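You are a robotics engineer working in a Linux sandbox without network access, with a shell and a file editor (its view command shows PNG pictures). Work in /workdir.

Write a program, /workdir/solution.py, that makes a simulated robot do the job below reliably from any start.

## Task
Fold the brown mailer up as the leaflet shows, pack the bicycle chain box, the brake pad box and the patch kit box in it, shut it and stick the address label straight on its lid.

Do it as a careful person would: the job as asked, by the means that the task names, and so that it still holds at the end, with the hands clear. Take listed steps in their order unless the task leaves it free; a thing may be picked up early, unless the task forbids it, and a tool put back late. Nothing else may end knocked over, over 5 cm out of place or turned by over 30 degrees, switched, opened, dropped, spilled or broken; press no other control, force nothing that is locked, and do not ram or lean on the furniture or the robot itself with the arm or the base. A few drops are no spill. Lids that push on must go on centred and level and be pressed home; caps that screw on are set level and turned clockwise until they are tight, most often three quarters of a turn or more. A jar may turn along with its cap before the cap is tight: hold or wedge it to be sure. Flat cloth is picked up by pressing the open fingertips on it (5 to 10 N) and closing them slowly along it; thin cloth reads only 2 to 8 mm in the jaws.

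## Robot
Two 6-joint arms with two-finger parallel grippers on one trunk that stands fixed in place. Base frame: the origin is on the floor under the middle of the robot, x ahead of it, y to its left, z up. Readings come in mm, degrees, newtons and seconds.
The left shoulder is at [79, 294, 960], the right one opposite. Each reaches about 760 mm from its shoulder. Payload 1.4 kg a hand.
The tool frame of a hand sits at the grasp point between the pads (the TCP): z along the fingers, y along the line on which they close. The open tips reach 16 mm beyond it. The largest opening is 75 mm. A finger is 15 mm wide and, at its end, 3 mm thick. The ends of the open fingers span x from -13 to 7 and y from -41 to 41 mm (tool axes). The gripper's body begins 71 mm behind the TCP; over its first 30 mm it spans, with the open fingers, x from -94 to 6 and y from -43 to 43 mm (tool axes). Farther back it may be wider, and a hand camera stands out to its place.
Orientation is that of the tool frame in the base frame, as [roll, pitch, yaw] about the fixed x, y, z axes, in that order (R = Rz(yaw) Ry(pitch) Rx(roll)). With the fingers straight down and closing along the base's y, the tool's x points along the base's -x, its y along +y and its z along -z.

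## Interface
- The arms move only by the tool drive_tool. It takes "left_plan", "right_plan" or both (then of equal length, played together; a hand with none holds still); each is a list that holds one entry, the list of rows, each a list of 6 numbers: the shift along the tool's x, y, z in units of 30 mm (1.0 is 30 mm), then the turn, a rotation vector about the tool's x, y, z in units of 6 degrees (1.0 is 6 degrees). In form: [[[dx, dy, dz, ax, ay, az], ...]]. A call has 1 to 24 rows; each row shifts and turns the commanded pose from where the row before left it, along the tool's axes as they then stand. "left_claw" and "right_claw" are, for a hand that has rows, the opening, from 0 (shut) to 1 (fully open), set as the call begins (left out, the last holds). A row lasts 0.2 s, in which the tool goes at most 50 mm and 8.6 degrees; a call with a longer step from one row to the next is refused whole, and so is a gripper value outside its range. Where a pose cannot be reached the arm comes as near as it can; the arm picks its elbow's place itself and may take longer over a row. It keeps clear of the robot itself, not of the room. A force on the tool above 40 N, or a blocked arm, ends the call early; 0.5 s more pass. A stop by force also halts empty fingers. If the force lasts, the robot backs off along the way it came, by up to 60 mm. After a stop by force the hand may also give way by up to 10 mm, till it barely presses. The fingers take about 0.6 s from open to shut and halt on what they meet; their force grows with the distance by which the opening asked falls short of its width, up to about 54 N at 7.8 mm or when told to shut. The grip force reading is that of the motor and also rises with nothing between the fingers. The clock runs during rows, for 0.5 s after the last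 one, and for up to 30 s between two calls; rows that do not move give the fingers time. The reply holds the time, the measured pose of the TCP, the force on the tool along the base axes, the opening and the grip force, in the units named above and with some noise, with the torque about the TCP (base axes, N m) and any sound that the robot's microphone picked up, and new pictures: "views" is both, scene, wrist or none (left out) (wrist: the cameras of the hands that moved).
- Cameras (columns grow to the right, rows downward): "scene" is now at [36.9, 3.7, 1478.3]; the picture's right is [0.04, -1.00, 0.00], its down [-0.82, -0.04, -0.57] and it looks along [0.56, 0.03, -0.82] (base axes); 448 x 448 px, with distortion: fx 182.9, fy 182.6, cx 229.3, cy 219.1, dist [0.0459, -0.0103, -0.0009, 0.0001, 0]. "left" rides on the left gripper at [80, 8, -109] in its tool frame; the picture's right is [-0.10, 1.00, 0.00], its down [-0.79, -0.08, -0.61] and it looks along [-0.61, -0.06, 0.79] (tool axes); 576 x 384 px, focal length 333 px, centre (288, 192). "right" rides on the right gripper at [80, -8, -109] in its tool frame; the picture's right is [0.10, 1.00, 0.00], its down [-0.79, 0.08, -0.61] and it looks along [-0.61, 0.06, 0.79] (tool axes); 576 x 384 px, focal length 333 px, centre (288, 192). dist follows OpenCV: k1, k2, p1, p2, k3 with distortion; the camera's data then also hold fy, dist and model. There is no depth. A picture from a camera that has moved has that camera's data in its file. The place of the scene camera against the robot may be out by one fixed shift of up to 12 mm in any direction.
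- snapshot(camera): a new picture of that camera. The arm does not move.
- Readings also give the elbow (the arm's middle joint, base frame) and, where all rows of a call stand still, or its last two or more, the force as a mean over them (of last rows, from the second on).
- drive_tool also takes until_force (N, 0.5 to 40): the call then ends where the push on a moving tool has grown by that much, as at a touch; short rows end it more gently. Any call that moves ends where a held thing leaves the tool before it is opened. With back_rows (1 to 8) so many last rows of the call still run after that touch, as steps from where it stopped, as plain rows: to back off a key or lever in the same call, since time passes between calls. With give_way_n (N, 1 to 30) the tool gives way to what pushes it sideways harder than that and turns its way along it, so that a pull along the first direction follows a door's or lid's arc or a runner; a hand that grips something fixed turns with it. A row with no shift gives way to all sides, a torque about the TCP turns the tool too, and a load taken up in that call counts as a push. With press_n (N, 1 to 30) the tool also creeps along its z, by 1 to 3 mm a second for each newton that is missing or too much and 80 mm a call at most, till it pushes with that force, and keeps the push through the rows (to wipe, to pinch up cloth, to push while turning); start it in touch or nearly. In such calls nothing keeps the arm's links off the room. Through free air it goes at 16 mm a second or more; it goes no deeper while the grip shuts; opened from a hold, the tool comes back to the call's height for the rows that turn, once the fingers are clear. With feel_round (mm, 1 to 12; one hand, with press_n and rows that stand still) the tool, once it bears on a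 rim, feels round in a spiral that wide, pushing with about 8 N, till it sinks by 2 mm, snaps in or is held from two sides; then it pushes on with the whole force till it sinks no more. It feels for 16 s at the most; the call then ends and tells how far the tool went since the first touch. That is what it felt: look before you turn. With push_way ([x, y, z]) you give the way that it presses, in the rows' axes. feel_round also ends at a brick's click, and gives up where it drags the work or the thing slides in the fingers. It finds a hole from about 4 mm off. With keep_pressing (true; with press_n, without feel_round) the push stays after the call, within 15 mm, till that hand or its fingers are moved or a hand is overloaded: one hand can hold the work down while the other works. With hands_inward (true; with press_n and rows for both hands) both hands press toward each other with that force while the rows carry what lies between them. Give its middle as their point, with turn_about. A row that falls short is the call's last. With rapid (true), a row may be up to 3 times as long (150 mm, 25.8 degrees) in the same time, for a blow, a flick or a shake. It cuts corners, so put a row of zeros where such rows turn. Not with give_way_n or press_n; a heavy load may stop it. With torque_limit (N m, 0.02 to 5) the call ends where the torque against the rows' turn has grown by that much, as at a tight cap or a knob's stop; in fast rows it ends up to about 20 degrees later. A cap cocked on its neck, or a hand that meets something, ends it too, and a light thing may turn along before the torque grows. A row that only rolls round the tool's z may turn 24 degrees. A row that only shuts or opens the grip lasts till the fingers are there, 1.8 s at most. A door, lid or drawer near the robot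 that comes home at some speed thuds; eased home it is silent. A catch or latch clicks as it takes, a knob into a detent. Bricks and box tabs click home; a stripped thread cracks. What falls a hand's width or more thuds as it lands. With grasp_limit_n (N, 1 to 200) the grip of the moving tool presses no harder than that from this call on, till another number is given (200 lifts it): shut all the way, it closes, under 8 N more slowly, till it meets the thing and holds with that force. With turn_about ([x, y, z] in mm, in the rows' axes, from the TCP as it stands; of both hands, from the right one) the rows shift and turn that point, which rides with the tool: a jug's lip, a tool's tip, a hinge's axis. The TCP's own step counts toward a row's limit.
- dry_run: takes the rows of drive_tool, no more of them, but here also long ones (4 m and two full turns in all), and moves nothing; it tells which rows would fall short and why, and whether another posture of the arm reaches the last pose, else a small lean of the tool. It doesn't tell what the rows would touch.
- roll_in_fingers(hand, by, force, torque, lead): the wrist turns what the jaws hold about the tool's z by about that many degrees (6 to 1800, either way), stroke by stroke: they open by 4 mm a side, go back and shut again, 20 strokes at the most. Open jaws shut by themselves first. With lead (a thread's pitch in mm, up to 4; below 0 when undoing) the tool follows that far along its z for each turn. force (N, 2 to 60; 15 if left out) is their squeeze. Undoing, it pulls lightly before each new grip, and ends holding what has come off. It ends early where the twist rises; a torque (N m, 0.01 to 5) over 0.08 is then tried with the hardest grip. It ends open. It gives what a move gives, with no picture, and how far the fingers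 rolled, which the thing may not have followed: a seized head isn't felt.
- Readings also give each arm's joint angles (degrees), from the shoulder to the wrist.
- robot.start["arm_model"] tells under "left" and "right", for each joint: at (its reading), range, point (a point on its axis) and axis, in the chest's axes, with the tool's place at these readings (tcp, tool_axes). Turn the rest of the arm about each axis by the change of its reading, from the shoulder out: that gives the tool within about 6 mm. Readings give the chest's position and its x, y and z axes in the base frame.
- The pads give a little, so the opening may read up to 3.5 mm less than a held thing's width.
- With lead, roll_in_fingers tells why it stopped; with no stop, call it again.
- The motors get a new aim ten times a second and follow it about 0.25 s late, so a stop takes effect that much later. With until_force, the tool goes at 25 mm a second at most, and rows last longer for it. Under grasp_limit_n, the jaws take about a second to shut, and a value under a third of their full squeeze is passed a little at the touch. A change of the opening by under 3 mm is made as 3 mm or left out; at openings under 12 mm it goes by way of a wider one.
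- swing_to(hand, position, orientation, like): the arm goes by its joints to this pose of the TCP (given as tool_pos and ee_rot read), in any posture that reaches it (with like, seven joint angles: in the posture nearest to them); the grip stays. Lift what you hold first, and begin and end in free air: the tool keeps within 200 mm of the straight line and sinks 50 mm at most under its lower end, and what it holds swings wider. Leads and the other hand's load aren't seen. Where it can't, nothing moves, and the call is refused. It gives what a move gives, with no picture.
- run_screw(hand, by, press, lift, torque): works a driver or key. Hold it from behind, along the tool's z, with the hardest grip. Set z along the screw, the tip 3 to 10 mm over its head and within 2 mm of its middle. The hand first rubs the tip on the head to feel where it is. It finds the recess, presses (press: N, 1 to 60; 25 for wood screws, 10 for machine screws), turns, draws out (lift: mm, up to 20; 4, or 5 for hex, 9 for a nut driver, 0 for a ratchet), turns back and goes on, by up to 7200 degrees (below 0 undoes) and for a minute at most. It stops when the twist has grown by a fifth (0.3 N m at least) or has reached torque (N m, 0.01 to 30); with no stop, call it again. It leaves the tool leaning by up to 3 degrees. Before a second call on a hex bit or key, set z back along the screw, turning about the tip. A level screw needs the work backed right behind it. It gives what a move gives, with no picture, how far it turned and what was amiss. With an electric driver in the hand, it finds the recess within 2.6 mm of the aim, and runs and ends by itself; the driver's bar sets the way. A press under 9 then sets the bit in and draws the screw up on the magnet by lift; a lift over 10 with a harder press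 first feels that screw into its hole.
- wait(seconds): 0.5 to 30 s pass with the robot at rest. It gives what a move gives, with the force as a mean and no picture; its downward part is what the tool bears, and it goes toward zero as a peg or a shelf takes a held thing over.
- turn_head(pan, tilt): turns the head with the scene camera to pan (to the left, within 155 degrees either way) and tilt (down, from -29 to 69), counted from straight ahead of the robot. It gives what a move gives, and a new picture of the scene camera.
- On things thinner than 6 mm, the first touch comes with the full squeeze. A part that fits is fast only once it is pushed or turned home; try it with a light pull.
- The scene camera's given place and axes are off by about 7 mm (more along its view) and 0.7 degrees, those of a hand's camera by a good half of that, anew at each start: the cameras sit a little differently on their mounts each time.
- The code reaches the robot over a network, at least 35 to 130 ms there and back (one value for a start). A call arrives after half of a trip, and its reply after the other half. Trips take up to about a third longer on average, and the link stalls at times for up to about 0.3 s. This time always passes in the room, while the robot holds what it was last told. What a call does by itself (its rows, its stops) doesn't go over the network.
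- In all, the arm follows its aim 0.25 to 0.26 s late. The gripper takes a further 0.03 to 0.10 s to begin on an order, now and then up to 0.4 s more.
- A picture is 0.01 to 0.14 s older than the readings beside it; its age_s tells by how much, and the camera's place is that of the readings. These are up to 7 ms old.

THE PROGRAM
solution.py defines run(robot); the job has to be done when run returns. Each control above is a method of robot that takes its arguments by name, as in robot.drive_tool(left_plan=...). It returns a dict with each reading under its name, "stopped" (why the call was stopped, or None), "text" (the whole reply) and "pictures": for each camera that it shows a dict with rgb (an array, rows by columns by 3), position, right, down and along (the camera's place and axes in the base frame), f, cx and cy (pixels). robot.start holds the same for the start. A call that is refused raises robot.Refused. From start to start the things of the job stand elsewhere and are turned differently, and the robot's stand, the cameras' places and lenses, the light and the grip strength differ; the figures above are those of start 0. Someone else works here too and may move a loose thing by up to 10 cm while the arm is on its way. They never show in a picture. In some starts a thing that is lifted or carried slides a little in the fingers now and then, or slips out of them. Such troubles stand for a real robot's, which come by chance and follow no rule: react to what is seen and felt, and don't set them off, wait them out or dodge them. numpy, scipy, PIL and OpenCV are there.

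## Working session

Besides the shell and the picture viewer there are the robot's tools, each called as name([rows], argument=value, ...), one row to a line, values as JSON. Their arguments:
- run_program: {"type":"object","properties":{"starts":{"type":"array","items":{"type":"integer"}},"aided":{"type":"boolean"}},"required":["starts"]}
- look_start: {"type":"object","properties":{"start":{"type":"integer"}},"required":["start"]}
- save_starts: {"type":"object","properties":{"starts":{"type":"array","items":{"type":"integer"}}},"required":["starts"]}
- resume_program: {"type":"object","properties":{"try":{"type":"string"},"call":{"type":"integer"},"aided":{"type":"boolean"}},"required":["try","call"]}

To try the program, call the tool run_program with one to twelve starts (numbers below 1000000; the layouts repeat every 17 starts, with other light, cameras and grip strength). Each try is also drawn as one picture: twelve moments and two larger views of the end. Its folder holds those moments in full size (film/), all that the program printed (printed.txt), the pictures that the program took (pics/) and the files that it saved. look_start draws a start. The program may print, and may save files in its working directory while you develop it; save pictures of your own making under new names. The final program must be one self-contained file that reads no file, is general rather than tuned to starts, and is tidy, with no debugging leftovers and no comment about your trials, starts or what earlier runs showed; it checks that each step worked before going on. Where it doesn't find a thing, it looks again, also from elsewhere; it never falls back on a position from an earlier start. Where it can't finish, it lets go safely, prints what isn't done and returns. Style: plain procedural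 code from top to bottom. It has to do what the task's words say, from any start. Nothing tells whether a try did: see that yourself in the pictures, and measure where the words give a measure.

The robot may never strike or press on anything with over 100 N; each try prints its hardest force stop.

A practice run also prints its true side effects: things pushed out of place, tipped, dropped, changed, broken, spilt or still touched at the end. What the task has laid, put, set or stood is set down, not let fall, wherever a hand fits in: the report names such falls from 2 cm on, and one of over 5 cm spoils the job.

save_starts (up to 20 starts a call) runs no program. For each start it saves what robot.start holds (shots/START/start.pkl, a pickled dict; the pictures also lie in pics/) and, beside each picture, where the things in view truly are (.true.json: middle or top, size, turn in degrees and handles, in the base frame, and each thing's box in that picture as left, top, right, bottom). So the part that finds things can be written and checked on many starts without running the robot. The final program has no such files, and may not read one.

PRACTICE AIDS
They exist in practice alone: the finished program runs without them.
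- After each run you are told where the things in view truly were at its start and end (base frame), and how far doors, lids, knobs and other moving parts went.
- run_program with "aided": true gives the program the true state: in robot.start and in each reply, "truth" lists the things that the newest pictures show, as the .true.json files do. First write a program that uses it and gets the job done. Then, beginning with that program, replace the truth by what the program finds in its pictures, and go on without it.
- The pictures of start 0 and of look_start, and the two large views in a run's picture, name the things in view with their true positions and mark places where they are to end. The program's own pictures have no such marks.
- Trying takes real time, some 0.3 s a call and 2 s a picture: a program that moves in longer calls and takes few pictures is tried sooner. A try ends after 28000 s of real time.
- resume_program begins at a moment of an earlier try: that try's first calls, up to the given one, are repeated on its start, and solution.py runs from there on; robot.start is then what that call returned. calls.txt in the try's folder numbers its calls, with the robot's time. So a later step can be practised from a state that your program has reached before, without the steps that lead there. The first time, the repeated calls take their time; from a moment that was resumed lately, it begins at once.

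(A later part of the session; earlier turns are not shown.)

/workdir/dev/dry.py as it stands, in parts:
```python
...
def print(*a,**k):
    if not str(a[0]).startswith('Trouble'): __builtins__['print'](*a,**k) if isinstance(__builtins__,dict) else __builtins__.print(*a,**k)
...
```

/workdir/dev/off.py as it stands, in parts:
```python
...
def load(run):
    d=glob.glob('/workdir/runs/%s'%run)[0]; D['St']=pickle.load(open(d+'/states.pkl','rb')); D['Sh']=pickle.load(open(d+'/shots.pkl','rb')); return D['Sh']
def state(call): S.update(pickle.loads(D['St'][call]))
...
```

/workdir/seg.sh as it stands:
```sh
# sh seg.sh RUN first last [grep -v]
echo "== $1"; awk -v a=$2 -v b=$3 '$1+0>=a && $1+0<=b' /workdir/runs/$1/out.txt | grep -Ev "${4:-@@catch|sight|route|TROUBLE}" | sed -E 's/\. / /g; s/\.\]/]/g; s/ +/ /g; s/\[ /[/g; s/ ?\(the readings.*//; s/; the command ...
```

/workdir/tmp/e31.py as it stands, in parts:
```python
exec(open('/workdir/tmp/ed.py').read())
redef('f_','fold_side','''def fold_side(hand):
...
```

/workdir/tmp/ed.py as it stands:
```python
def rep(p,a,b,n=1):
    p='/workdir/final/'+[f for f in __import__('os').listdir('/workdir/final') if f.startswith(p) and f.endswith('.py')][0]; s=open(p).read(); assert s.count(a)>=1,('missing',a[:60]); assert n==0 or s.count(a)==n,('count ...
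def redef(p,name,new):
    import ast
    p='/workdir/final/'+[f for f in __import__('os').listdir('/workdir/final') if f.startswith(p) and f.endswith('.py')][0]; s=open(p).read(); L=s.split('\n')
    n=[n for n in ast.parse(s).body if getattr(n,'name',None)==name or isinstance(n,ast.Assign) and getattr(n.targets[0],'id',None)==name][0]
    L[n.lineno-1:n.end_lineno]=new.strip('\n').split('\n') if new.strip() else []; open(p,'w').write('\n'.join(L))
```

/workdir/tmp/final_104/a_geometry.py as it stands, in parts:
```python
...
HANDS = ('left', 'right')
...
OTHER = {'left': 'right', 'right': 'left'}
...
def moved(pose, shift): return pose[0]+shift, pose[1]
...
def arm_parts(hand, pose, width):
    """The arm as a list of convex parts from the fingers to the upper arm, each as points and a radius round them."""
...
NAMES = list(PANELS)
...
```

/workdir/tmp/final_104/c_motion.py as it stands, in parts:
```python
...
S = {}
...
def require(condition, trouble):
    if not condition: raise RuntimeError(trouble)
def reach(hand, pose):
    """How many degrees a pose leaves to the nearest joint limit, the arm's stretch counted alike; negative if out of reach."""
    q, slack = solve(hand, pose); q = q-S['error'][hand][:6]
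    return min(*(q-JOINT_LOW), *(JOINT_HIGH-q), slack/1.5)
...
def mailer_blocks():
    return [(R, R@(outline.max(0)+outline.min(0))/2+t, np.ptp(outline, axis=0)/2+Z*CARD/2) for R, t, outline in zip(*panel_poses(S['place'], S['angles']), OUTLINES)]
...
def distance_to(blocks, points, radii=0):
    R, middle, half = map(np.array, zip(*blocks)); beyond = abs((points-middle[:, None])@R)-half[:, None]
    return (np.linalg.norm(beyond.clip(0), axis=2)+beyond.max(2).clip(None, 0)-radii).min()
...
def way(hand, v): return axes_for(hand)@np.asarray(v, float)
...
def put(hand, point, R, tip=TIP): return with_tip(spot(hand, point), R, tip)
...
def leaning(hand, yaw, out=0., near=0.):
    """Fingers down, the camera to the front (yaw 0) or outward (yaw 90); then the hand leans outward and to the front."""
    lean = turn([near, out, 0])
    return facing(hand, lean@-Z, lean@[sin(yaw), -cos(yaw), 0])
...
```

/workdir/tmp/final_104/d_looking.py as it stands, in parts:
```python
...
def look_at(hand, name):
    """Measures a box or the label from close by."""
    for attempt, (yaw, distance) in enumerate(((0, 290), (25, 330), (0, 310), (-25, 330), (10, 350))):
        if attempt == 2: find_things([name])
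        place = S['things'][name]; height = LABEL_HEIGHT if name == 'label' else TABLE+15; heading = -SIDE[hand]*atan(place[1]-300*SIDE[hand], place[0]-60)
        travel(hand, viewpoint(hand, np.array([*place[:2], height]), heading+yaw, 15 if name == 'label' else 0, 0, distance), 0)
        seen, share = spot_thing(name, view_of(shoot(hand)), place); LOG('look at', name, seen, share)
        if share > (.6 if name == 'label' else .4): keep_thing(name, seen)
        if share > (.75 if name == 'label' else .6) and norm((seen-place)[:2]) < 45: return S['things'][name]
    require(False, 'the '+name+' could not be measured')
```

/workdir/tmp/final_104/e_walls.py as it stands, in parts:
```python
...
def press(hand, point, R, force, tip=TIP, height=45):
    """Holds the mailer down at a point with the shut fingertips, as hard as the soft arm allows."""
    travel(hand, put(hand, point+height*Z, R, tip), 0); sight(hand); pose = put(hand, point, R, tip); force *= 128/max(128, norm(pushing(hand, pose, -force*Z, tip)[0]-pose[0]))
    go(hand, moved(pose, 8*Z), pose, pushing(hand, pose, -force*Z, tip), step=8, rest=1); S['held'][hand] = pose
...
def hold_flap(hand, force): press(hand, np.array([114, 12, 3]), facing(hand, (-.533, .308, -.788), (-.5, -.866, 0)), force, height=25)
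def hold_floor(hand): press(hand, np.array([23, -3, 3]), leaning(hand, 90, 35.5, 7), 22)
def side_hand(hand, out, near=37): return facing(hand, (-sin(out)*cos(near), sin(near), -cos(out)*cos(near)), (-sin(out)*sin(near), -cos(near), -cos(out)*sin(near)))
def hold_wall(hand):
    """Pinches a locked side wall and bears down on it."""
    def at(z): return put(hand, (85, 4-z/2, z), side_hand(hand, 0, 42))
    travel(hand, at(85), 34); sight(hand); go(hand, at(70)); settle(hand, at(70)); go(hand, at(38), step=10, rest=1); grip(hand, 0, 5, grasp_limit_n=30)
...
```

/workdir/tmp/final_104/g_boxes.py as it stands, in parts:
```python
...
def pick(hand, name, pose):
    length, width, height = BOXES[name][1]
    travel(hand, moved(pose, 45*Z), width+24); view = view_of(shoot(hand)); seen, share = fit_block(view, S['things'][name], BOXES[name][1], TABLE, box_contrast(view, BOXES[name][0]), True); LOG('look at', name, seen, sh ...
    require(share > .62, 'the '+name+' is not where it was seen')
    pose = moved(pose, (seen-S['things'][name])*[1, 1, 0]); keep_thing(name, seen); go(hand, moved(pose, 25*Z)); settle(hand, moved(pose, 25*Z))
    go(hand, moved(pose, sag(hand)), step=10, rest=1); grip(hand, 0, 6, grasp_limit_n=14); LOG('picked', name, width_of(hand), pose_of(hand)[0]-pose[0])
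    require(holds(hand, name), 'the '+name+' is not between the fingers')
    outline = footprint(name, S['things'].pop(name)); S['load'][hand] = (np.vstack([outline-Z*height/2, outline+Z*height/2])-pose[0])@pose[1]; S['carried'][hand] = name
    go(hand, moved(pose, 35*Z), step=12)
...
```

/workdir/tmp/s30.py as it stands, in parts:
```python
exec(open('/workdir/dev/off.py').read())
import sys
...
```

View /workdir/runs/104_start513/film.png

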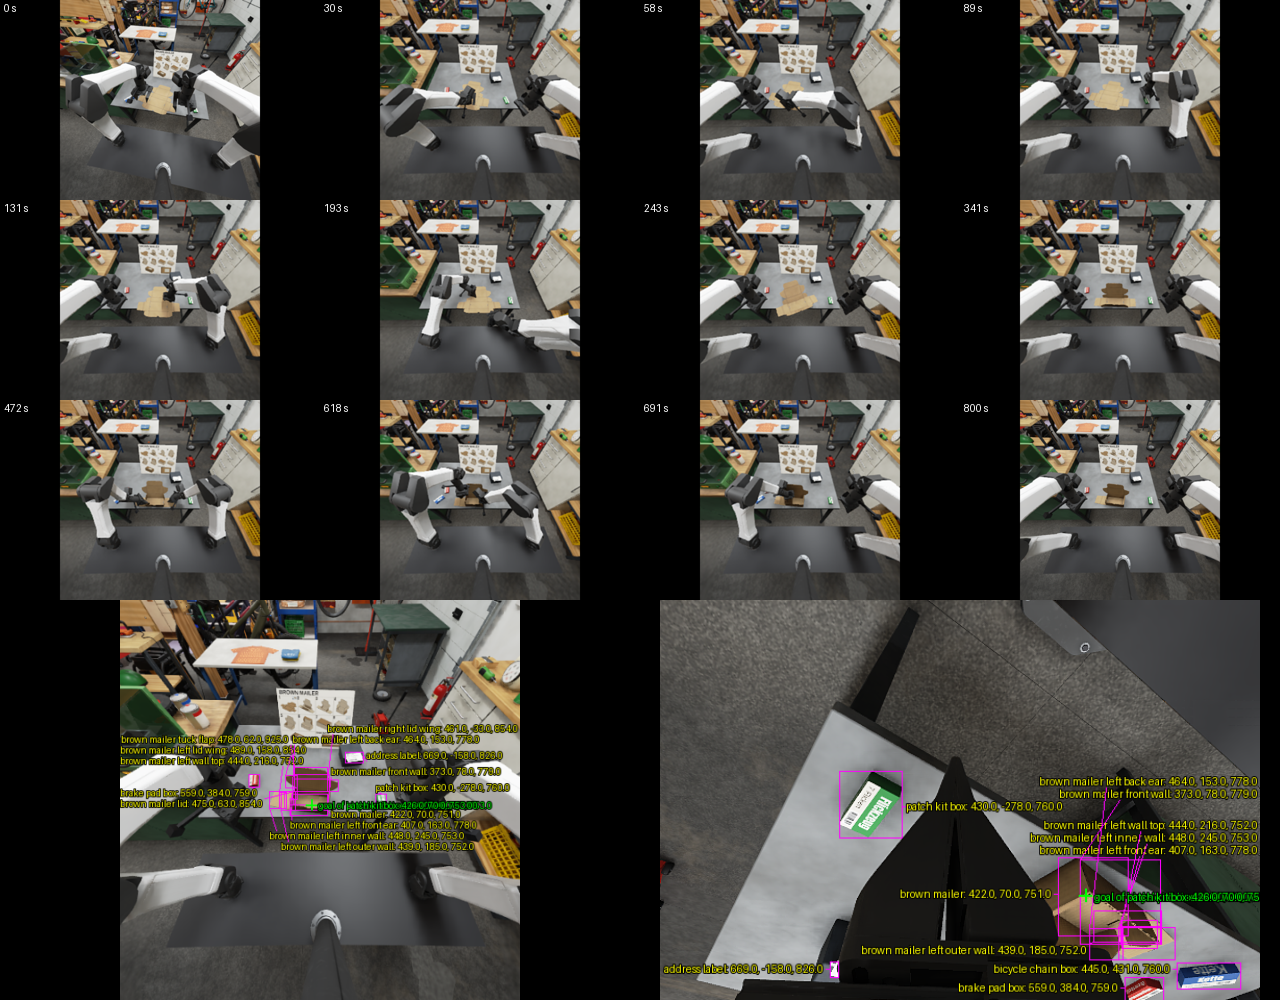

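```bash
cd /workdir; cat > tmp/s31.py <<'E'
exec(open('/workdir/dev/off.py').read())
load('104_start513'); state(390)
base=dict(S['angles'])
for hand in HANDS:
  for back in (78,84,90):
    S['angles']={**base,'back':back,'front':86}
    print(hand,back)
    for pt,lean in (((23,-3,3),(90,35.5,7)),((23,-3,3),(90,45,7)),((33,-3,3),(90,42,7)),((33,-3,3),(90,35.5,7)),((23,-3,3),(90,25,12)),((23,-3,3),(90,20,15)),((23,5,3),(90,25,18)),((23,8,3),(90,30,18)),((23,8,3),(90,35,16)),((23,8,3),(80,35,18)),((23,8,3),(100,35,18)),((23,12,3),(90,30,22)),((30,12,3),(90,28,22))):
        pose=moved(put(hand,np.array(pt),leaning(hand,*lean)),way(hand,(3,-2,0))); out=[]
        for i,(pts,r) in enumerate(arm_parts(hand,pose,0)[:7]):
            d=[(distance_to([b],pts,r),n) for b,n in zip(mailer_blocks(),NAMES) if n!='floor']
            out.append('%s %.0f'%(min(d)[1].replace('left ','').replace('right ','r.'),min(d)[0]))
        print('  ',pt,lean,round(reach(hand,pose)),out)
E
python3 tmp/s31.py; grep -h "^[0-9]* look" runs/104_start5*/out.txt | grep -v "row=" | grep "lbe=[78].*rbe=[78]" | sed 's/.*| //' | cut -c1-14 | sort | uniq -c
```

```text
left 78
   (23, -3, 3) (90, 35.5, 7) 53 ['front ear 10', 'front ear 13', 'front 2', 'front ear 43', 'front ear 28', 'tuck 13', 'lid 71']
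   (23, -3, 3) (90, 45, 7) 47 ['front ear 1', 'front ear 3', 'back ear -0', 'front ear 31', 'inner 17', 'tuck 18', 'wing 68']
   (33, -3, 3) (90, 42, 7) 49 ['front ear 1', 'front ear 1', 'front ear 2', 'front ear 33', 'inner 25', 'tuck 19', 'wing 69']
   (33, -3, 3) (90, 35.5, 7) 53 ['front ear 4', 'front ear 5', 'front 2', 'front ear 40', 'front ear 34', 'tuck 12', 'wing 71']
   (23, -3, 3) (90, 25, 12) 53 ['front 10', 'r.inner 19', 'front 9', 'front 42', 'front ear 36', 'tuck 34', 'tuck 87']
   (23, -3, 3) (90, 20, 15) 53 ['front 9', 'r.inner 12', 'front 11', 'front 39', 'front ear 37', 'tuck 46', 'front 89']
   (23, 5, 3) (90, 25, 18) 48 ['front 9', 'r.inner 18', 'front 6', 'front 38', 'front ear 33', 'tuck 48', 'front 84']
   (23, 8, 3) (90, 30, 18) 46 ['front 11', 'front ear 19', 'front 3', 'front 37', 'front ear 28', 'tuck 45', 'front 80']
   (23, 8, 3) (90, 35, 16) 46 ['front ear 12', 'front ear 13', 'front 1', 'front 38', 'front ear 26', 'tuck 36', 'front 77']
   (23, 8, 3) (80, 35, 18) 46 ['front 10', 'front ear 13', 'front 4', 'front 40', 'front ear 25', 'tuck 36', 'front 77']
   (23, 8, 3) (100, 35, 18) 42 ['front ear 8', 'front ear 13', 'front 1', 'front 31', 'front ear 26', 'tuck 51', 'front 72']
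   (23, 12, 3) (90, 30, 22) 43 ['front 11', 'front ear 19', 'front 3', 'front 34', 'front ear 26', 'tuck 55', 'front 76']
   (30, 12, 3) (90, 28, 22) 44 ['front 11', 'front ear 15', 'front 3', 'front 34', 'front ear 30', 'tuck 55', 'front 77']
left 84
   (23, -3, 3) (90, 35.5, 7) 53 ['front ear 10', 'front ear 13', 'front 2', 'front ear 43', 'front ear 28', 'tuck -8', 'lid 55']
   (23, -3, 3) (90, 45, 7) 47 ['front ear 1', 'front ear 3', 'back ear 0', 'front ear 31', 'inner 17', 'tuck 3', 'wing 53']
   (33, -3, 3) (90, 42, 7) 49 ['front ear 1', 'back ear 1', 'front ear 2', 'front ear 33', 'inner 25', 'tuck 4', 'wing 54']
   (33, -3, 3) (90, 35.5, 7) 53 ['front ear 4', 'front ear 5', 'front 2', 'front ear 40', 'front ear 34', 'tuck -8', 'wing 57']
   (23, -3, 3) (90, 25, 12) 53 ['front 10', 'r.inner 19', 'front 9', 'front 42', 'front ear 36', 'tuck 13', 'tuck 70']
   (23, -3, 3) (90, 20, 15) 53 ['front 9', 'r.inner 12', 'front 11', 'front 39', 'front ear 37', 'tuck 25', 'tuck 80']
   (23, 5, 3) (90, 25, 18) 48 ['front 9', 'r.inner 18', 'front 6', 'front 38', 'front ear 33', 'tuck 27', 'tuck 80']
   (23, 8, 3) (90, 30, 18) 46 ['front 11', 'front ear 19', 'front 3', 'front 37', 'front ear 28', 'tuck 24', 'tuck 77']
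   (23, 8, 3) (90, 35, 16) 46 ['front ear 12', 'front ear 13', 'front 1', 'front 38', 'front ear 26', 'tuck 15', 'lid 71']
   (23, 8, 3) (80, 35, 18) 46 ['front 10', 'back ear 11', 'front 4', 'front 40', 'front ear 25', 'tuck 16', 'lid 70']
   (23, 8, 3) (100, 35, 18) 42 ['front ear 8', 'front ear 13', 'front 1', 'front 31', 'front ear 26', 'tuck 30', 'front 72']
   (23, 12, 3) (90, 30, 22) 43 ['front 11', 'front ear 19', 'front 3', 'front 34', 'front ear 26', 'tuck 35', 'front 76']
   (30, 12, 3) (90, 28, 22) 44 ['front 11', 'front ear 15', 'front 3', 'front 34', 'front ear 30', 'tuck 34', 'front 77']
left 90
   (23, -3, 3) (90, 35.5, 7) 53 ['front ear 10', 'front ear 13', 'front 2', 'lid 37', 'front ear 28', 'tuck -28', 'tuck 39']
   (23, -3, 3) (90, 45, 7) 47 ['front ear 1', 'back ear 3', 'front ear 0', 'front ear 31', 'inner 17', 'tuck -6', 'wing 38']
   (33, -3, 3) (90, 42, 7) 49 ['front ear 1', 'front ear 1', 'front ear 2', 'front ear 33', 'inner 25', 'tuck -5', 'wing 40']
   (33, -3, 3) (90, 35.5, 7) 53 ['front ear 4', 'front ear 5', 'front 2', 'lid 37', 'front ear 34', 'tuck -26', 'wing 43']
   (23, -3, 3) (90, 25, 12) 53 ['front 10', 'r.inner 19', 'front 9', 'front 42', 'front ear 36', 'tuck -7', 'tuck 52']
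   (23, -3, 3) (90, 20, 15) 53 ['front 9', 'r.inner 12', 'front 11', 'front 39', 'front ear 37', 'tuck 5', 'tuck 61']
   (23, 5, 3) (90, 25, 18) 48 ['front 9', 'r.inner 18', 'front 6', 'front 38', 'front ear 33', 'tuck 7', 'tuck 63']
   (23, 8, 3) (90, 30, 18) 46 ['front 11', 'front ear 19', 'front 3', 'front 37', 'front ear 28', 'tuck 4', 'tuck 59']
   (23, 8, 3) (90, 35, 16) 46 ['front ear 12', 'front ear 13', 'front 1', 'front 38', 'front ear 26', 'tuck -5', 'tuck 55']
   (23, 8, 3) (80, 35, 18) 46 ['front 10', 'front ear 13', 'front 4', 'front 40', 'front ear 25', 'tuck -4', 'tuck 54']
   (23, 8, 3) (100, 35, 18) 42 ['front ear 8', 'front ear 13', 'front 1', 'front 31', 'front ear 26', 'tuck 9', 'lid 68']
   (23, 12, 3) (90, 30, 22) 43 ['front 11', 'front ear 19', 'front 3', 'front 34', 'front ear 26', 'tuck 14', 'tuck 68']
   (30, 12, 3) (90, 28, 22) 44 ['front 11', 'front ear 15', 'front 3', 'front 34', 'front ear 30', 'tuck 13', 'tuck 68']
right 78
   (23, -3, 3) (90, 35.5, 7) 66 ['r.inner 0', 'r.inner -0', 'r.inner -0', 'r.inner 31', 'r.front ear 26', 'tuck 31', 'r.wing 71']
   (23, -3, 3) (90, 45, 7) 58 ['r.inner 0', 'r.inner -1', 'r.back ear -1', 'r.inner 25', 'r.front ear 24', 'tuck 32', 'r.wing 67']
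   (33, -3, 3) (90, 42, 7) 60 ['r.front ear -0', 'r.inner -1', 'r.front ear -1', 'r.inner 27', 'r.front ear 31', 'tuck 31', 'r.wing 69']
   (33, -3, 3) (90, 35.5, 7) 65 ['r.inner -1', 'r.top -1', 'r.top -1', 'r.inner 31', 'r.front ear 32', 'tuck 30', 'r.wing 71']
   (23, -3, 3) (90, 25, 12) 75 ['r.inner 0', 'r.inner 1', 'r.inner 2', 'r.inner 32', 'r.inner 31', 'tuck 49', 'r.inner 83']
   (23, -3, 3) (90, 20, 15) 73 ['r.inner 1', 'r.inner 1', 'r.inner 3', 'r.inner 32', 'r.inner 34', 'tuck 60', 'r.inner 83']
   (23, 5, 3) (90, 25, 18) 74 ['r.inner 1', 'r.inner -1', 'r.inner -1', 'r.inner 29', 'r.top 28', 'tuck 63', 'r.inner 78']
   (23, 8, 3) (90, 30, 18) 70 ['r.inner -1', 'r.inner 1', 'r.inner 1', 'r.inner 28', 'r.top 25', 'tuck 60', 'r.inner 74']
   (23, 8, 3) (90, 35, 16) 67 ['r.inner -1', 'r.inner -1', 'r.inner -1', 'r.inner 27', 'r.front ear 24', 'tuck 53', 'r.inner 71']
   (23, 8, 3) (80, 35, 18) 67 ['r.inner -1', 'r.inner -0', 'r.inner 0', 'r.inner 28', 'r.top 22', 'tuck 53', 'r.inner 72']
   (23, 8, 3) (100, 35, 18) 64 ['r.inner -1', 'r.inner -1', 'r.inner -1', 'r.inner 24', 'r.top 24', 'tuck 67', 'r.inner 68']
   (23, 12, 3) (90, 30, 22) 68 ['r.inner -0', 'r.inner -1', 'r.inner -1', 'r.inner 25', 'r.top 23', 'tuck 70', 'r.inner 71']
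   (30, 12, 3) (90, 28, 22) 68 ['r.inner -0', 'r.inner -0', 'r.inner 1', 'r.inner 26', 'r.top 27', 'tuck 69', 'r.inner 72']
right 84
   (23, -3, 3) (90, 35.5, 7) 66 ['r.inner 0', 'r.inner -0', 'r.inner -0', 'r.inner 31', 'r.front ear 26', 'tuck 10', 'lid 55']
   (23, -3, 3) (90, 45, 7) 58 ['r.inner 0', 'r.inner -1', 'r.top -1', 'r.inner 25', 'r.front ear 24', 'tuck 11', 'r.wing 52']
   (33, -3, 3) (90, 42, 7) 60 ['r.front ear -0', 'r.inner -1', 'r.front ear -1', 'r.inner 27', 'r.front ear 31', 'tuck 11', 'r.wing 54']
   (33, -3, 3) (90, 35.5, 7) 65 ['r.inner -1', 'r.top -1', 'r.top -1', 'r.inner 31', 'r.front ear 32', 'tuck 9', 'r.wing 56']
   (23, -3, 3) (90, 25, 12) 75 ['r.inner 0', 'r.inner 1', 'r.inner 2', 'r.inner 32', 'r.inner 31', 'tuck 29', 'tuck 70']
   (23, -3, 3) (90, 20, 15) 73 ['r.inner 1', 'r.inner 1', 'r.inner 3', 'r.inner 32', 'r.inner 34', 'tuck 39', 'tuck 80']
   (23, 5, 3) (90, 25, 18) 74 ['r.inner 1', 'r.inner -1', 'r.inner -1', 'r.inner 29', 'r.top 28', 'tuck 42', 'r.inner 78']
   (23, 8, 3) (90, 30, 18) 70 ['r.inner -1', 'r.inner 1', 'r.inner 1', 'r.inner 28', 'r.top 25', 'tuck 39', 'r.inner 74']
   (23, 8, 3) (90, 35, 16) 67 ['r.inner -1', 'r.inner -1', 'r.inner -1', 'r.inner 27', 'r.front ear 24', 'tuck 32', 'lid 71']
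   (23, 8, 3) (80, 35, 18) 67 ['r.inner -1', 'r.inner -0', 'r.inner 0', 'r.inner 28', 'r.top 22', 'tuck 32', 'lid 70']
   (23, 8, 3) (100, 35, 18) 64 ['r.inner -1', 'r.inner -1', 'r.inner -1', 'r.inner 24', 'r.top 24', 'tuck 47', 'r.inner 68']
   (23, 12, 3) (90, 30, 22) 68 ['r.inner -0', 'r.inner -1', 'r.inner -1', 'r.inner 25', 'r.top 23', 'tuck 49', 'r.inner 71']
   (30, 12, 3) (90, 28, 22) 68 ['r.inner -0', 'r.inner -0', 'r.inner 1', 'r.inner 26', 'r.top 27', 'tuck 48', 'r.inner 72']
right 90
   (23, -3, 3) (90, 35.5, 7) 66 ['r.inner 0', 'r.inner -0', 'r.inner -0', 'r.inner 31', 'r.front ear 26', 'tuck -9', 'tuck 39']
   (23, -3, 3) (90, 45, 7) 58 ['r.inner 0', 'r.inner -1', 'r.top -1', 'r.inner 25', 'r.front ear 24', 'tuck -8', 'r.wing 38']
   (33, -3, 3) (90, 42, 7) 60 ['r.front ear -0', 'r.inner -1', 'r.front ear -1', 'r.inner 27', 'r.front ear 31', 'tuck -8', 'r.wing 39']
   (33, -3, 3) (90, 35.5, 7) 65 ['r.inner -1', 'r.top -1', 'r.top -1', 'r.inner 31', 'r.front ear 32', 'tuck -10', 'r.wing 42']
   (23, -3, 3) (90, 25, 12) 75 ['r.inner 0', 'r.inner 1', 'r.inner 2', 'r.inner 32', 'r.inner 31', 'tuck 9', 'tuck 52']
   (23, -3, 3) (90, 20, 15) 73 ['r.inner 1', 'r.inner 1', 'r.inner 3', 'r.inner 32', 'r.inner 34', 'tuck 19', 'tuck 61']
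   (23, 5, 3) (90, 25, 18) 74 ['r.inner 1', 'r.inner -1', 'r.inner -1', 'r.inner 29', 'r.top 28', 'tuck 22', 'tuck 63']
   (23, 8, 3) (90, 30, 18) 70 ['r.inner -1', 'r.inner 1', 'r.inner 1', 'r.inner 28', 'r.top 25', 'tuck 19', 'tuck 59']
   (23, 8, 3) (90, 35, 16) 67 ['r.inner -1', 'r.inner -1', 'r.inner -1', 'r.inner 27', 'r.front ear 24', 'tuck 12', 'tuck 55']
   (23, 8, 3) (80, 35, 18) 67 ['r.inner -1', 'r.inner -0', 'r.inner 0', 'r.inner 28', 'r.top 22', 'tuck 12', 'tuck 54']
   (23, 8, 3) (100, 35, 18) 64 ['r.inner -1', 'r.inner -1', 'r.inner -1', 'r.inner 24', 'r.top 24', 'tuck 26', 'lid 68']
   (23, 12, 3) (90, 30, 22) 68 ['r.inner -0', 'r.inner -1', 'r.inner -1', 'r.inner 25', 'r.top 23', 'tuck 29', 'tuck 68']
   (30, 12, 3) (90, 28, 22) 68 ['r.inner -0', 'r.inner -0', 'r.inner 1', 'r.inner 26', 'r.top 27', 'tuck 28', 'tuck 68']
      4 fw=81 bw=72 lf
      4 fw=81 bw=73 lf
      6 fw=81 bw=74 lf
      2 fw=82 bw=73 lf
      8 fw=82 bw=74 lf
```

```bash
cd /workdir; cat > tmp/s31.py <<'E'
exec(open('/workdir/dev/off.py').read())
import re,os
for d in sorted(glob.glob('/workdir/runs/10[234]_*')):
    run=os.path.basename(d); txt=open(d+'/out.txt').read(); St=pickle.load(open(d+'/states.pkl','rb')); out=[]
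    for m in re.finditer(r'^(\d+) STEP folding the (\w+) side wall',txt,re.M):
        c=int(m[1]); hand=OTHER[m[2]]
        if c not in St: continue
        S.update(pickle.loads(St[c]))
        pose=put(hand,np.array([23,-3,3]),leaning(hand,90,35.5,7)); pts,r=arm_parts(hand,pose,0)[5]
        out.append('%s y%d bw%d l%d: %.0f'%(hand[0],S['place'][1],S['angles']['back'],S['angles']['lid'],distance_to(mailer_blocks(),pts,r)))
    print(run,out)
E
python3 tmp/s31.py
```

```text
102_start300 ['l y77 bw73 l0: 26', 'r y78 bw88 l0: -3']
102_start301 ['l y77 bw74 l-1: 27', 'r y77 bw87 l0: -3']
102_start302 ['l y85 bw72 l0: 25', 'r y91 bw88 l0: -1']
102_start305 ['l y95 bw71 l1: 23', 'r y99 bw87 l1: 3']
102_start307 ['l y79 bw72 l0: 28', 'r y79 bw86 l2: 0']
102_start309 ['l y78 bw73 l-1: 30', 'l y76 bw74 l0: 21', 'r y77 bw87 l0: 1']
102_start310 ['l y77 bw73 l0: 26', 'r y84 bw87 l0: 2']
102_start312 ['l y77 bw73 l0: 30', 'l y83 bw74 l-2: 29', 'l y51 bw81 l0: 11', 'l y86 bw78 l4: -7', 'l y73 bw79 l2: 3']
102_start314 ['l y94 bw74 l0: 17', 'r y95 bw87 l0: 2']
102_start315 ['l y89 bw73 l-1: 25', 'r y92 bw88 l-1: -3']
102_start316 ['l y76 bw73 l0: 26', 'r y82 bw87 l1: -3']
102_start325 ['l y59 bw73 l0: 27', 'r y63 bw86 l2: -2', 'r y31 bw88 l1: -6']
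103_start402 ['l y79 bw73 l-1: 29', 'r y80 bw88 l0: -6']
103_start405 ['l y77 bw73 l0: 25', 'r y79 bw87 l0: -4']
103_start406 ['l y37 bw74 l0: 27', 'r y39 bw87 l1: -9']
103_start408 ['l y75 bw72 l1: 26', 'r y74 bw87 l2: -5']
103_start409 ['l y78 bw71 l0: 29', 'r y80 bw87 l1: -5']
103_start410 ['l y67 bw71 l0: 38', 'r y75 bw88 l0: -3']
103_start411 ['l y78 bw72 l0: 27', 'r y77 bw87 l1: 2']
103_start413 ['l y94 bw73 l0: 17', 'r y94 bw86 l1: 2']
103_start414 ['l y71 bw74 l0: 24', 'l y70 bw81 l1: 2', 'r y76 bw87 l0: -4', 'r y74 bw89 l1: -7']
103_start415 ['l y76 bw74 l0: 23', 'r y73 bw87 l0: 1']
103_start416 ['l y93 bw73 l0: 23', 'r y92 bw88 l0: -2']
103_start418 ['l y66 bw71 l0: 32', 'l y67 bw79 l1: 3', 'l y69 bw79 l0: 6', 'l y73 bw80 l0: 2', 'r y69 bw80 l0: 19']
104_start511 ['l y77 bw73 l-1: 29', 'r y79 bw87 l0: -1']
104_start512 ['l y67 bw74 l0: 28', 'r y72 bw87 l0: -2']
104_start513 ['l y75 bw72 l1: 29', 'l y75 bw88 l1: -23', 'l y77 bw87 l1: -29', 'l y76 bw87 l1: -29', 'l y74 bw87 l1: -28', 'l y73 bw87 l1: -27', 'l y70 bw87 l1: -27']
104_start514 ['l y76 bw74 l0: 22', 'r y66 bw87 l1: 5']
104_start516 ['l y76 bw73 l0: 26', 'r y80 bw86 l2: -5']
104_start519 ['l y93 bw73 l0: 20', 'r y98 bw86 l1: 3']
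104_start520 ['l y76 bw73 l0: 23', 'r y78 bw87 l0: 1']
104_start521 ['l y78 bw72 l1: 27', 'r y82 bw87 l1: -5']
104_start522 ['l y74 bw74 l0: 20', 'r y80 bw87 l1: -2']
104_start523 ['l y83 bw74 l-1: 24', 'r y86 bw87 l0: -3']
104_start525 ['l y34 bw73 l0: 29', 'r y37 bw87 l1: -7', 'r y37 bw88 l2: -12', 'r y38 bw88 l1: -7']
104_start526 ['l y93 bw74 l0: 18', 'r y95 bw87 l1: -1']
```

```bash
cd /workdir; grep -h "look at .*box" runs/10[34]_*/out.txt | awk '{print}' | python3 -c "
import sys,re
for l in sys.stdin:
    m=re.match(r'(\d+) look at (.*box) \[(.*?)\] ([\d.]+) err \[(.*)\]',l)
    if m and float(m[4])<.72: print(l.strip())
" | head -50; grep -c "look at .*box" runs/10[34]_*/out.txt | awk -F: '{s+=$2} END {print s}'; grep -n "def fit_block" -A22 final/b_vision.py
```

```text
583 look at patch kit box [ 358.8 -281. 180.4] 0.68 err [ 4.8 -0.   1.4]
555 look at bicycle chain box [578.3 306.9 91.2] 0.70 err [3.3 0.9 0.2]
557 look at bicycle chain box [588.4 302.1 -97.2] 0.34 err [ -1.6 -66.9  -7.2]
63 look at bicycle chain box [398.2 284.7 44.4] 0.56 err [ 3.2  2.7 -0.6]
65 look at bicycle chain box [397.4 284. 44.9] 0.60 err [ 2.4  2.  -0.1]
67 look at bicycle chain box [ 405.2 275. -137. ] 0.31 err [-41.8 -40.   -2. ]
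79 look at bicycle chain box [449.9 318.4 46.2] 0.67 err [2.9 3.4 1.2]
81 look at bicycle chain box [449.3 319. 45.2] 0.56 err [2.3 4.  0.2]
96 look at bicycle chain box [449.6 318.9 45.4] 0.59 err [2.6 3.9 0.4]
578 look at bicycle chain box [554.4 342.4 150.6] 0.69 err [5.4 4.4 0.6]
604 look at patch kit box [ 399. -170. 174.6] 0.61 err [-2.  -0.   1.6]
57 look at bicycle chain box [365.8 287.7 38. ] 0.61 err [-1.2  6.7 -1. ]
59 look at bicycle chain box [ 356.4 287.8 -145.6] 0.30 err [ 25.4 -63.2   3.4]
632 look at patch kit box [ 330.1 -315.8 170.3] 0.69 err [ 2.1 -6.8  0.3]
535 look at brake pad box [352.4 441.9 0.5] 0.70 err [-6.6  5.9  0.5]
564 look at patch kit box [ 479.7 -288.1 115.5] 0.70 err [-5.3 -2.1 -0.5]
771 look at bicycle chain box [527.9 424. 68.2] 0.69 err [-2.1  2.   0.2]
793 look at bicycle chain box [491.8 374.6 68.2] 0.66 err [-3.2 -0.4 -0.8]
55 look at bicycle chain box [358.2 283.1 124. ] 0.70 err [-1.8  3.1  0. ]
590 look at bicycle chain box [446.2 314.9 -90.1] 0.69 err [ 1.2 -2.1 -1.1]
73 look at bicycle chain box [413.6 352.4 107. ] 0.70 err [ 8.6  2.4 -0. ]
59 look at bicycle chain box [591.9 223.5 105.8] 0.59 err [-6.1 -3.5 -0.2]
61 look at bicycle chain box [597. 227.1 111.6] 0.48 err [-1.   0.1  5.6]
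65 look at bicycle chain box [592.1 222.9 106.2] 0.65 err [-5.9 -4.1  0.2]
795 look at bicycle chain box [592.1 223.6 105.8] 0.69 err [-5.9 -3.4 -0.2]
57 look at bicycle chain box [363.9 283.1 37.9] 0.62 err [-3.1  2.1 -1.1]
58 look at bicycle chain box [419.7 273.1 102.2] 0.63 err [-6.3  1.1 -0.8]
534 look at bicycle chain box [524.4 342.7 114. ] 0.27 err [-26.6   3.7 -66. ]
536 look at bicycle chain box [520.8 314.8 88.4] 0.51 err [-30.2 -24.2  88.4]
618 look at bicycle chain box [524.7 427.4 68.5] 0.68 err [-5.3  5.4  0.5]
689 look at patch kit box [ 440.1 -282. -0.8] 0.68 err [-6.9 -7.   0.2]
73 look at patch kit box [ 437.4 -172.2 1.9] 0.65 err [-0.6 -2.2 -0.1]
75 look at patch kit box [ 438.7 -173.9 -176.7] 0.60 err [ 0.7 -3.9  1.3]
87 look at patch kit box [ 438.4 -171.3 1.4] 0.68 err [ 0.4 -1.3 -0.6]
89 look at patch kit box [ 440.9 -172.8 -176.6] 0.58 err [ 2.9 -2.8  1.4]
101 look at patch kit box [ 441.1 -173.6 2.8] 0.66 err [ 3.1 -3.6  0.8]
103 look at patch kit box [ 439. -173.2 -176.3] 0.62 err [ 1.  -3.2  1.7]
115 look at patch kit box [ 437.2 -172.5 1.6] 0.64 err [-0.8 -2.5 -0.4]
117 look at patch kit box [ 438.6 -173. -176.8] 0.61 err [ 0.6 -3.   1.2]
129 look at patch kit box [ 441.7 -172.1 1.3] 0.67 err [ 3.7 -2.1 -0.7]
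131 look at patch kit box [ 439.2 -174.9 -176.1] 0.58 err [ 1.2 -4.9  1.9]
143 look at patch kit box [ 441.1 -172.7 2.3] 0.62 err [ 3.1 -2.7  0.3]
145 look at patch kit box [ 439.6 -173.9 -176.7] 0.60 err [ 1.6 -3.9  1.3]
159 look at patch kit box [ 438.9 -172.3 -178.1] 0.60 err [ 0.9 -2.3 -0.1]
171 look at patch kit box [ 441. -172.1 2. ] 0.71 err [ 3.  -2.1 -0. ]
173 look at patch kit box [ 439.7 -174.3 -176. ] 0.65 err [ 1.7 -4.3  2. ]
639 look at bicycle chain box [533.5 425.4 -89.5] 0.13 err [ 58.5 -55.6  -1.5]
715 look at patch kit box [ 436.4 -259.5 0.8] 0.68 err [ 0.4 -3.5  0.8]
538 look at bicycle chain box [591.3 220.8 105.9] 0.69 err [-6.7 -6.2 -0.1]
588 look at patch kit box [ 355.7 -281. -0.9] 0.65 err [-1.3  1.   0.1]
267
164:def fit_block(view, guess, size, base, contrast, known=False):
165-    """Searches round a guess, closely if it is known well, for a block that stands at the height base.
166-
167-    Returns its place and the share of its outline found."""
168-    points, normals = rectangle(size); place = np.array([*guess[:2], guess[2]*known]); pixel = norm([*guess[:2], base]-view['eye'])/view['f']
169-    for step, turns, gap in ((6, np.arange(0, 180, 10), 6), (2, np.arange(-12, 13, 3), 3), (.7, np.arange(-4, 5), 1.5))[known:]:
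170-        shifts = np.arange(-4, 5)*step; gap = max(gap, 1.3*pixel); trials = place+np.stack(np.meshgrid(shifts, shifts, turns), -1).reshape(-1, 3)
171-        R = Rotation.from_euler('z', trials[:, 2:], degrees=True).as_matrix().transpose(0, 2, 1); rim = points@R+(trials*[1, 1, 0])[:, None]; out = normals@R
172-        rim[..., 2] = base+size[2]*(((view['eye']-rim)*out).sum(2) < 0); inner = project(view, rim-gap*out); outer = project(view, rim+gap*out)
173-        seen = sample(view['open'], inner, 0)*sample(view['open'], outer, 0); scores = (contrast(inner, outer)*seen).sum(1)/(.6*seen.sum(1)+.4*len(points)); best = trials[scores.argmax()]
174-        weights = np.exp((scores-scores.max())/.02)*(abs(trials-best) <= [2*step, 2*step, 10]).all(1); place = weights@trials/weights.sum()
175-    return place, scores.max()
176-def peaks_of(values, points, width):
177-    """The three points round which a square of this many samples holds the most."""
178-    values = cv2.blur(values.astype(np.float32), (width, width)); peaks = []
179-    while len(peaks) < 3 and values.max() > .03:
180-        distance = np.linalg.norm(points-points.reshape(-1, 3)[values.argmax()], axis=2)
181-        peaks.append(points[(values > .8*values.max()) & (distance < 50)].mean(0)); values[distance < 90] = 0
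182-    return peaks
183-def best_of(fits): return max(fits, key=lambda fit: fit[1], default=(None, 0))
184-def box_contrast(view, channel):
185-    """A function that tells how far a box's colour or its white stripe ends between pairs of pixels."""
186-    colour = tint(view, channel)*view['open']
```

```bash
cd /workdir; python3 - <<'E'
exec(open('/workdir/tmp/ed.py').read())
redef('e_','hold_floor','''def hold_floor(hand):
    """Presses on the floor. The hand leans further to the front where its wrist would come down on the upright lid."""
    options = [(np.array([23, y, 3]), leaning(hand, 90, out, near)) for y, out, near in ((-3, 35.5, 7), (2, 33.5, 12), (7, 32, 17), (12, 30, 22))]
    def room(option): return min(-8, distance_to(mailer_blocks(), *arm_parts(hand, put(hand, *option), 0)[5]))
    press(hand, *max(options, key=room), 22)''')
rep('g_',"require(share > .62,","require(share > .5,")
rep('d_',"if share > (.75 if name == 'label' else .6) and","if share > (.75 if name == 'label' else .6)-.012*attempt and")
E
W=200 sh seg.sh 104_start523 880 1010; grep -h "gain" runs/10[34]_*/out.txt | sort -k4 -n -r | head -30
```

```text
== 104_start523
881 @shut r [10 -54 65] [1 -2 -2] w50 l=81 tf=98 B[-15 0 -7] t0
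885 @shut r [11 -53 58] [-1 1 -3] w50 l=88 tf=91 B[-15 0 -7] t0
887 @home r [13 -53 53] [1 1 -7] w50 l=92 tf=88 B[-15 0 -7] t0
899 look 0.93 at [388 87 -97] err [-6.2 1.1 0.4] l+4 llw+29 lwt-6 liw+6 rlw+10 | fw=89 bw=91 l=92 tf=88 lfe=89 lbe=89 llw=94 low=90 lwt=94 liw=85 rfe=89 rbe=89 rlw=97 row=90 rwt=85 riw=94
899 STEP taking the label 
901 look at label [526.8 -207.9 124.6] 0.95 err [-5.2 -1.9 0.6]
901 pitch 28 14.4 
907 @ready r [312 132 73] [0 -1 2] w36 B[0 0 0] t0
913 @pinched r [288 161 77] [0 4 -3] w0 B[0 0 0] t0
914 @@rock r [289 163 79] [-2 8 2] w0 10 2.8 34.1 
915 @@rock r [287 162 78] [-3 4 -3] w1 10 1.6 35.7 
916 @@rock r [291 166 81] [-2 8 1] w0 14 5.7 33.5 
917 @@rock r [281 172 101] [-1 2 -1] w0 14 27.5 35.7 
919 @taken r [310 135 138] [1 0 1] w0 B[0 0 0] t0
920 STEP laying the label on 
927 @@gain l [37 -13 164] [-0 -0 1] w75 0.97 36.0 
928 label 0.92 [-0.8 5.8 2.8] 12.7 
933 @@gain l [38 -13 165] [1 -1 2] w75 1.3 42.0 
934 label 0.92 [0.7 -1 1.3] 11.2 
939 @@gain l [38 -12 166] [-0 1 1] w75 1.6 42.0 
940 label 0.92 [0.8 0.1 0.2] 11.6 
942 @laid r [26 -13 72] [-2 1 -1] w0 l=82 tf=96 B[5 -30 -1] t0
944 @@gain l [-12 12 100] [-0 -0 0] w0 2.0 24.0 
952 @slipped r [25 -43 64] [0 -0 1] w8 l=92 tf=88 B[4 -30 -1] t0
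955 STEP smoothing the label 
958 @@gain l [38 -11 176] [-1 0 1] w75 2.0 36.0 
959 label 0.99 [0.2 -4.9 -0.9] 0.00 
961 @@gain l [55 -2 99] [1 -2 -0] w0 7.3 30.6 
973 look 0.94 at [394 57 -98] err [-4.3 0.5 -0 ] l+4 llw+29 lwt-6 liw+6 rlw+10 | fw=89 bw=91 l=92 tf=88 lfe=89 lbe=89 llw=94 low=90 lwt=94 liw=85 rfe=89 rbe=89 rlw=97 row=90 rwt=85 riw=94
973 STEP smoothing the label 
976 label 0.99 [-4.3 25.3 0.4] 0.00 
987 @@smoothed r [37 -8 67] [-1 1 1] w0 
990 @@smoothed r [39 -21 66] [1 0 2] w0 
993 @@smoothed r [37 3 67] [1 -3 1] w0 
996 @@smoothed r [38 -34 65] [2 -3 2] w0 
999 @@smoothed r [38 14 65] [-0 -0 1] w0 
1005 label 0.99 [-3.8 24.9 0.4] 0.00 
990 @@gain l [ 54. -50. 76.] [-0. 1. -1.] w30 0.34 0.00 
972 STEP opening the lid again 
961 @@gain l [55. -2. 99.] [ 1. -2. -0.] w0 7.3 30.6 
958 @@gain l [ 38. -11. 176.] [-1. 0. 1.] w75 2.0 36.0 
956 @@gain r [ 80. 28. 197.] [-1. 0. 0.] w50 0.01 6.0 
944 @@gain l [-12. 12. 100.] [-0. -0. 0.] w0 2.0 24.0 
942 @@gain r [ 84. -41. 86.] [-1. 1. 0.] w34 0.19 12.0 
939 @@gain l [ 38. -12. 166.] [-0. 1. 1.] w75 1.6 42.0 
933 @@gain l [ 38. -13. 165.] [ 1. -1. 2.] w75 1.3 42.0 
928 @@gain l [ 46. -59. 78.] [-1. 2. 0.] w30 0.07 24.0 
927 @@gain l [ 37. -13. 164.] [-0. -0. 1.] w75 0.97 36.0 
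897 STEP opening the lid again 
892 @@gain r [ 84. -40. 87.] [-0. 1. -1.] w34 0.77 72.0 
846 STEP opening the lid again 
831 @@gain l [ 0. 3. 81.] [ 3. -3. 3.] w45 0.11 18.0 
794 @@gain r [ 61. -58. 70.] [-3. 2. 1.] w30 0.30 0.00 
784 @@gain l [ 85. -39. 85.] [-0. 0. -0.] w34 0.00 0.00 
771 @@gain l [ 54. -51. 78.] [-0. 1. -0.] w30 0.20 0.00 
765 @@gain l [ 0. 3. 81.] [ 0. -1. 2.] w44 0.00 0.00 
744 @@gain l [ 50. -53. 74.] [-1. 1. -0.] w30 0.36 12.0 
735 @@gain r [ 86. -42. 83.] [-1. 1. -2.] w34 0.00 0.00 
728 @@gain l [ 86. -36. 87.] [ 1. 0. -1.] w34 0.06 0.00 
726 @@gain l [ 82. -43. 82.] [-2. 2. -1.] w34 1.2 12.0 
692 @@gain r [ 85. -39. 85.] [-0. 0. 0.] w34 0.12 6.0 
683 @@gain r [ 87. -42. 85.] [-2. 1. -1.] w34 0.13 0.00 
670 @@gain l [ 80. -40. 84.] [-0. -1. -1.] w34 0.98 12.0 
669 @@gain l [-2. 3. 81.] [ 1. -1. 3.] w45 0.77 42.0 
663 @@gain r [ 88. -38. 85.] [-0. -0. 0.] w34 0.00 0.00 
654 @@gain r [27. -2. 82.] [-1. 0. 2.] w37 0.00 0.00 
646 @@gain r [ 88. -40. 85.] [-2. 0. -2.] w34 0.52 6.0 
```

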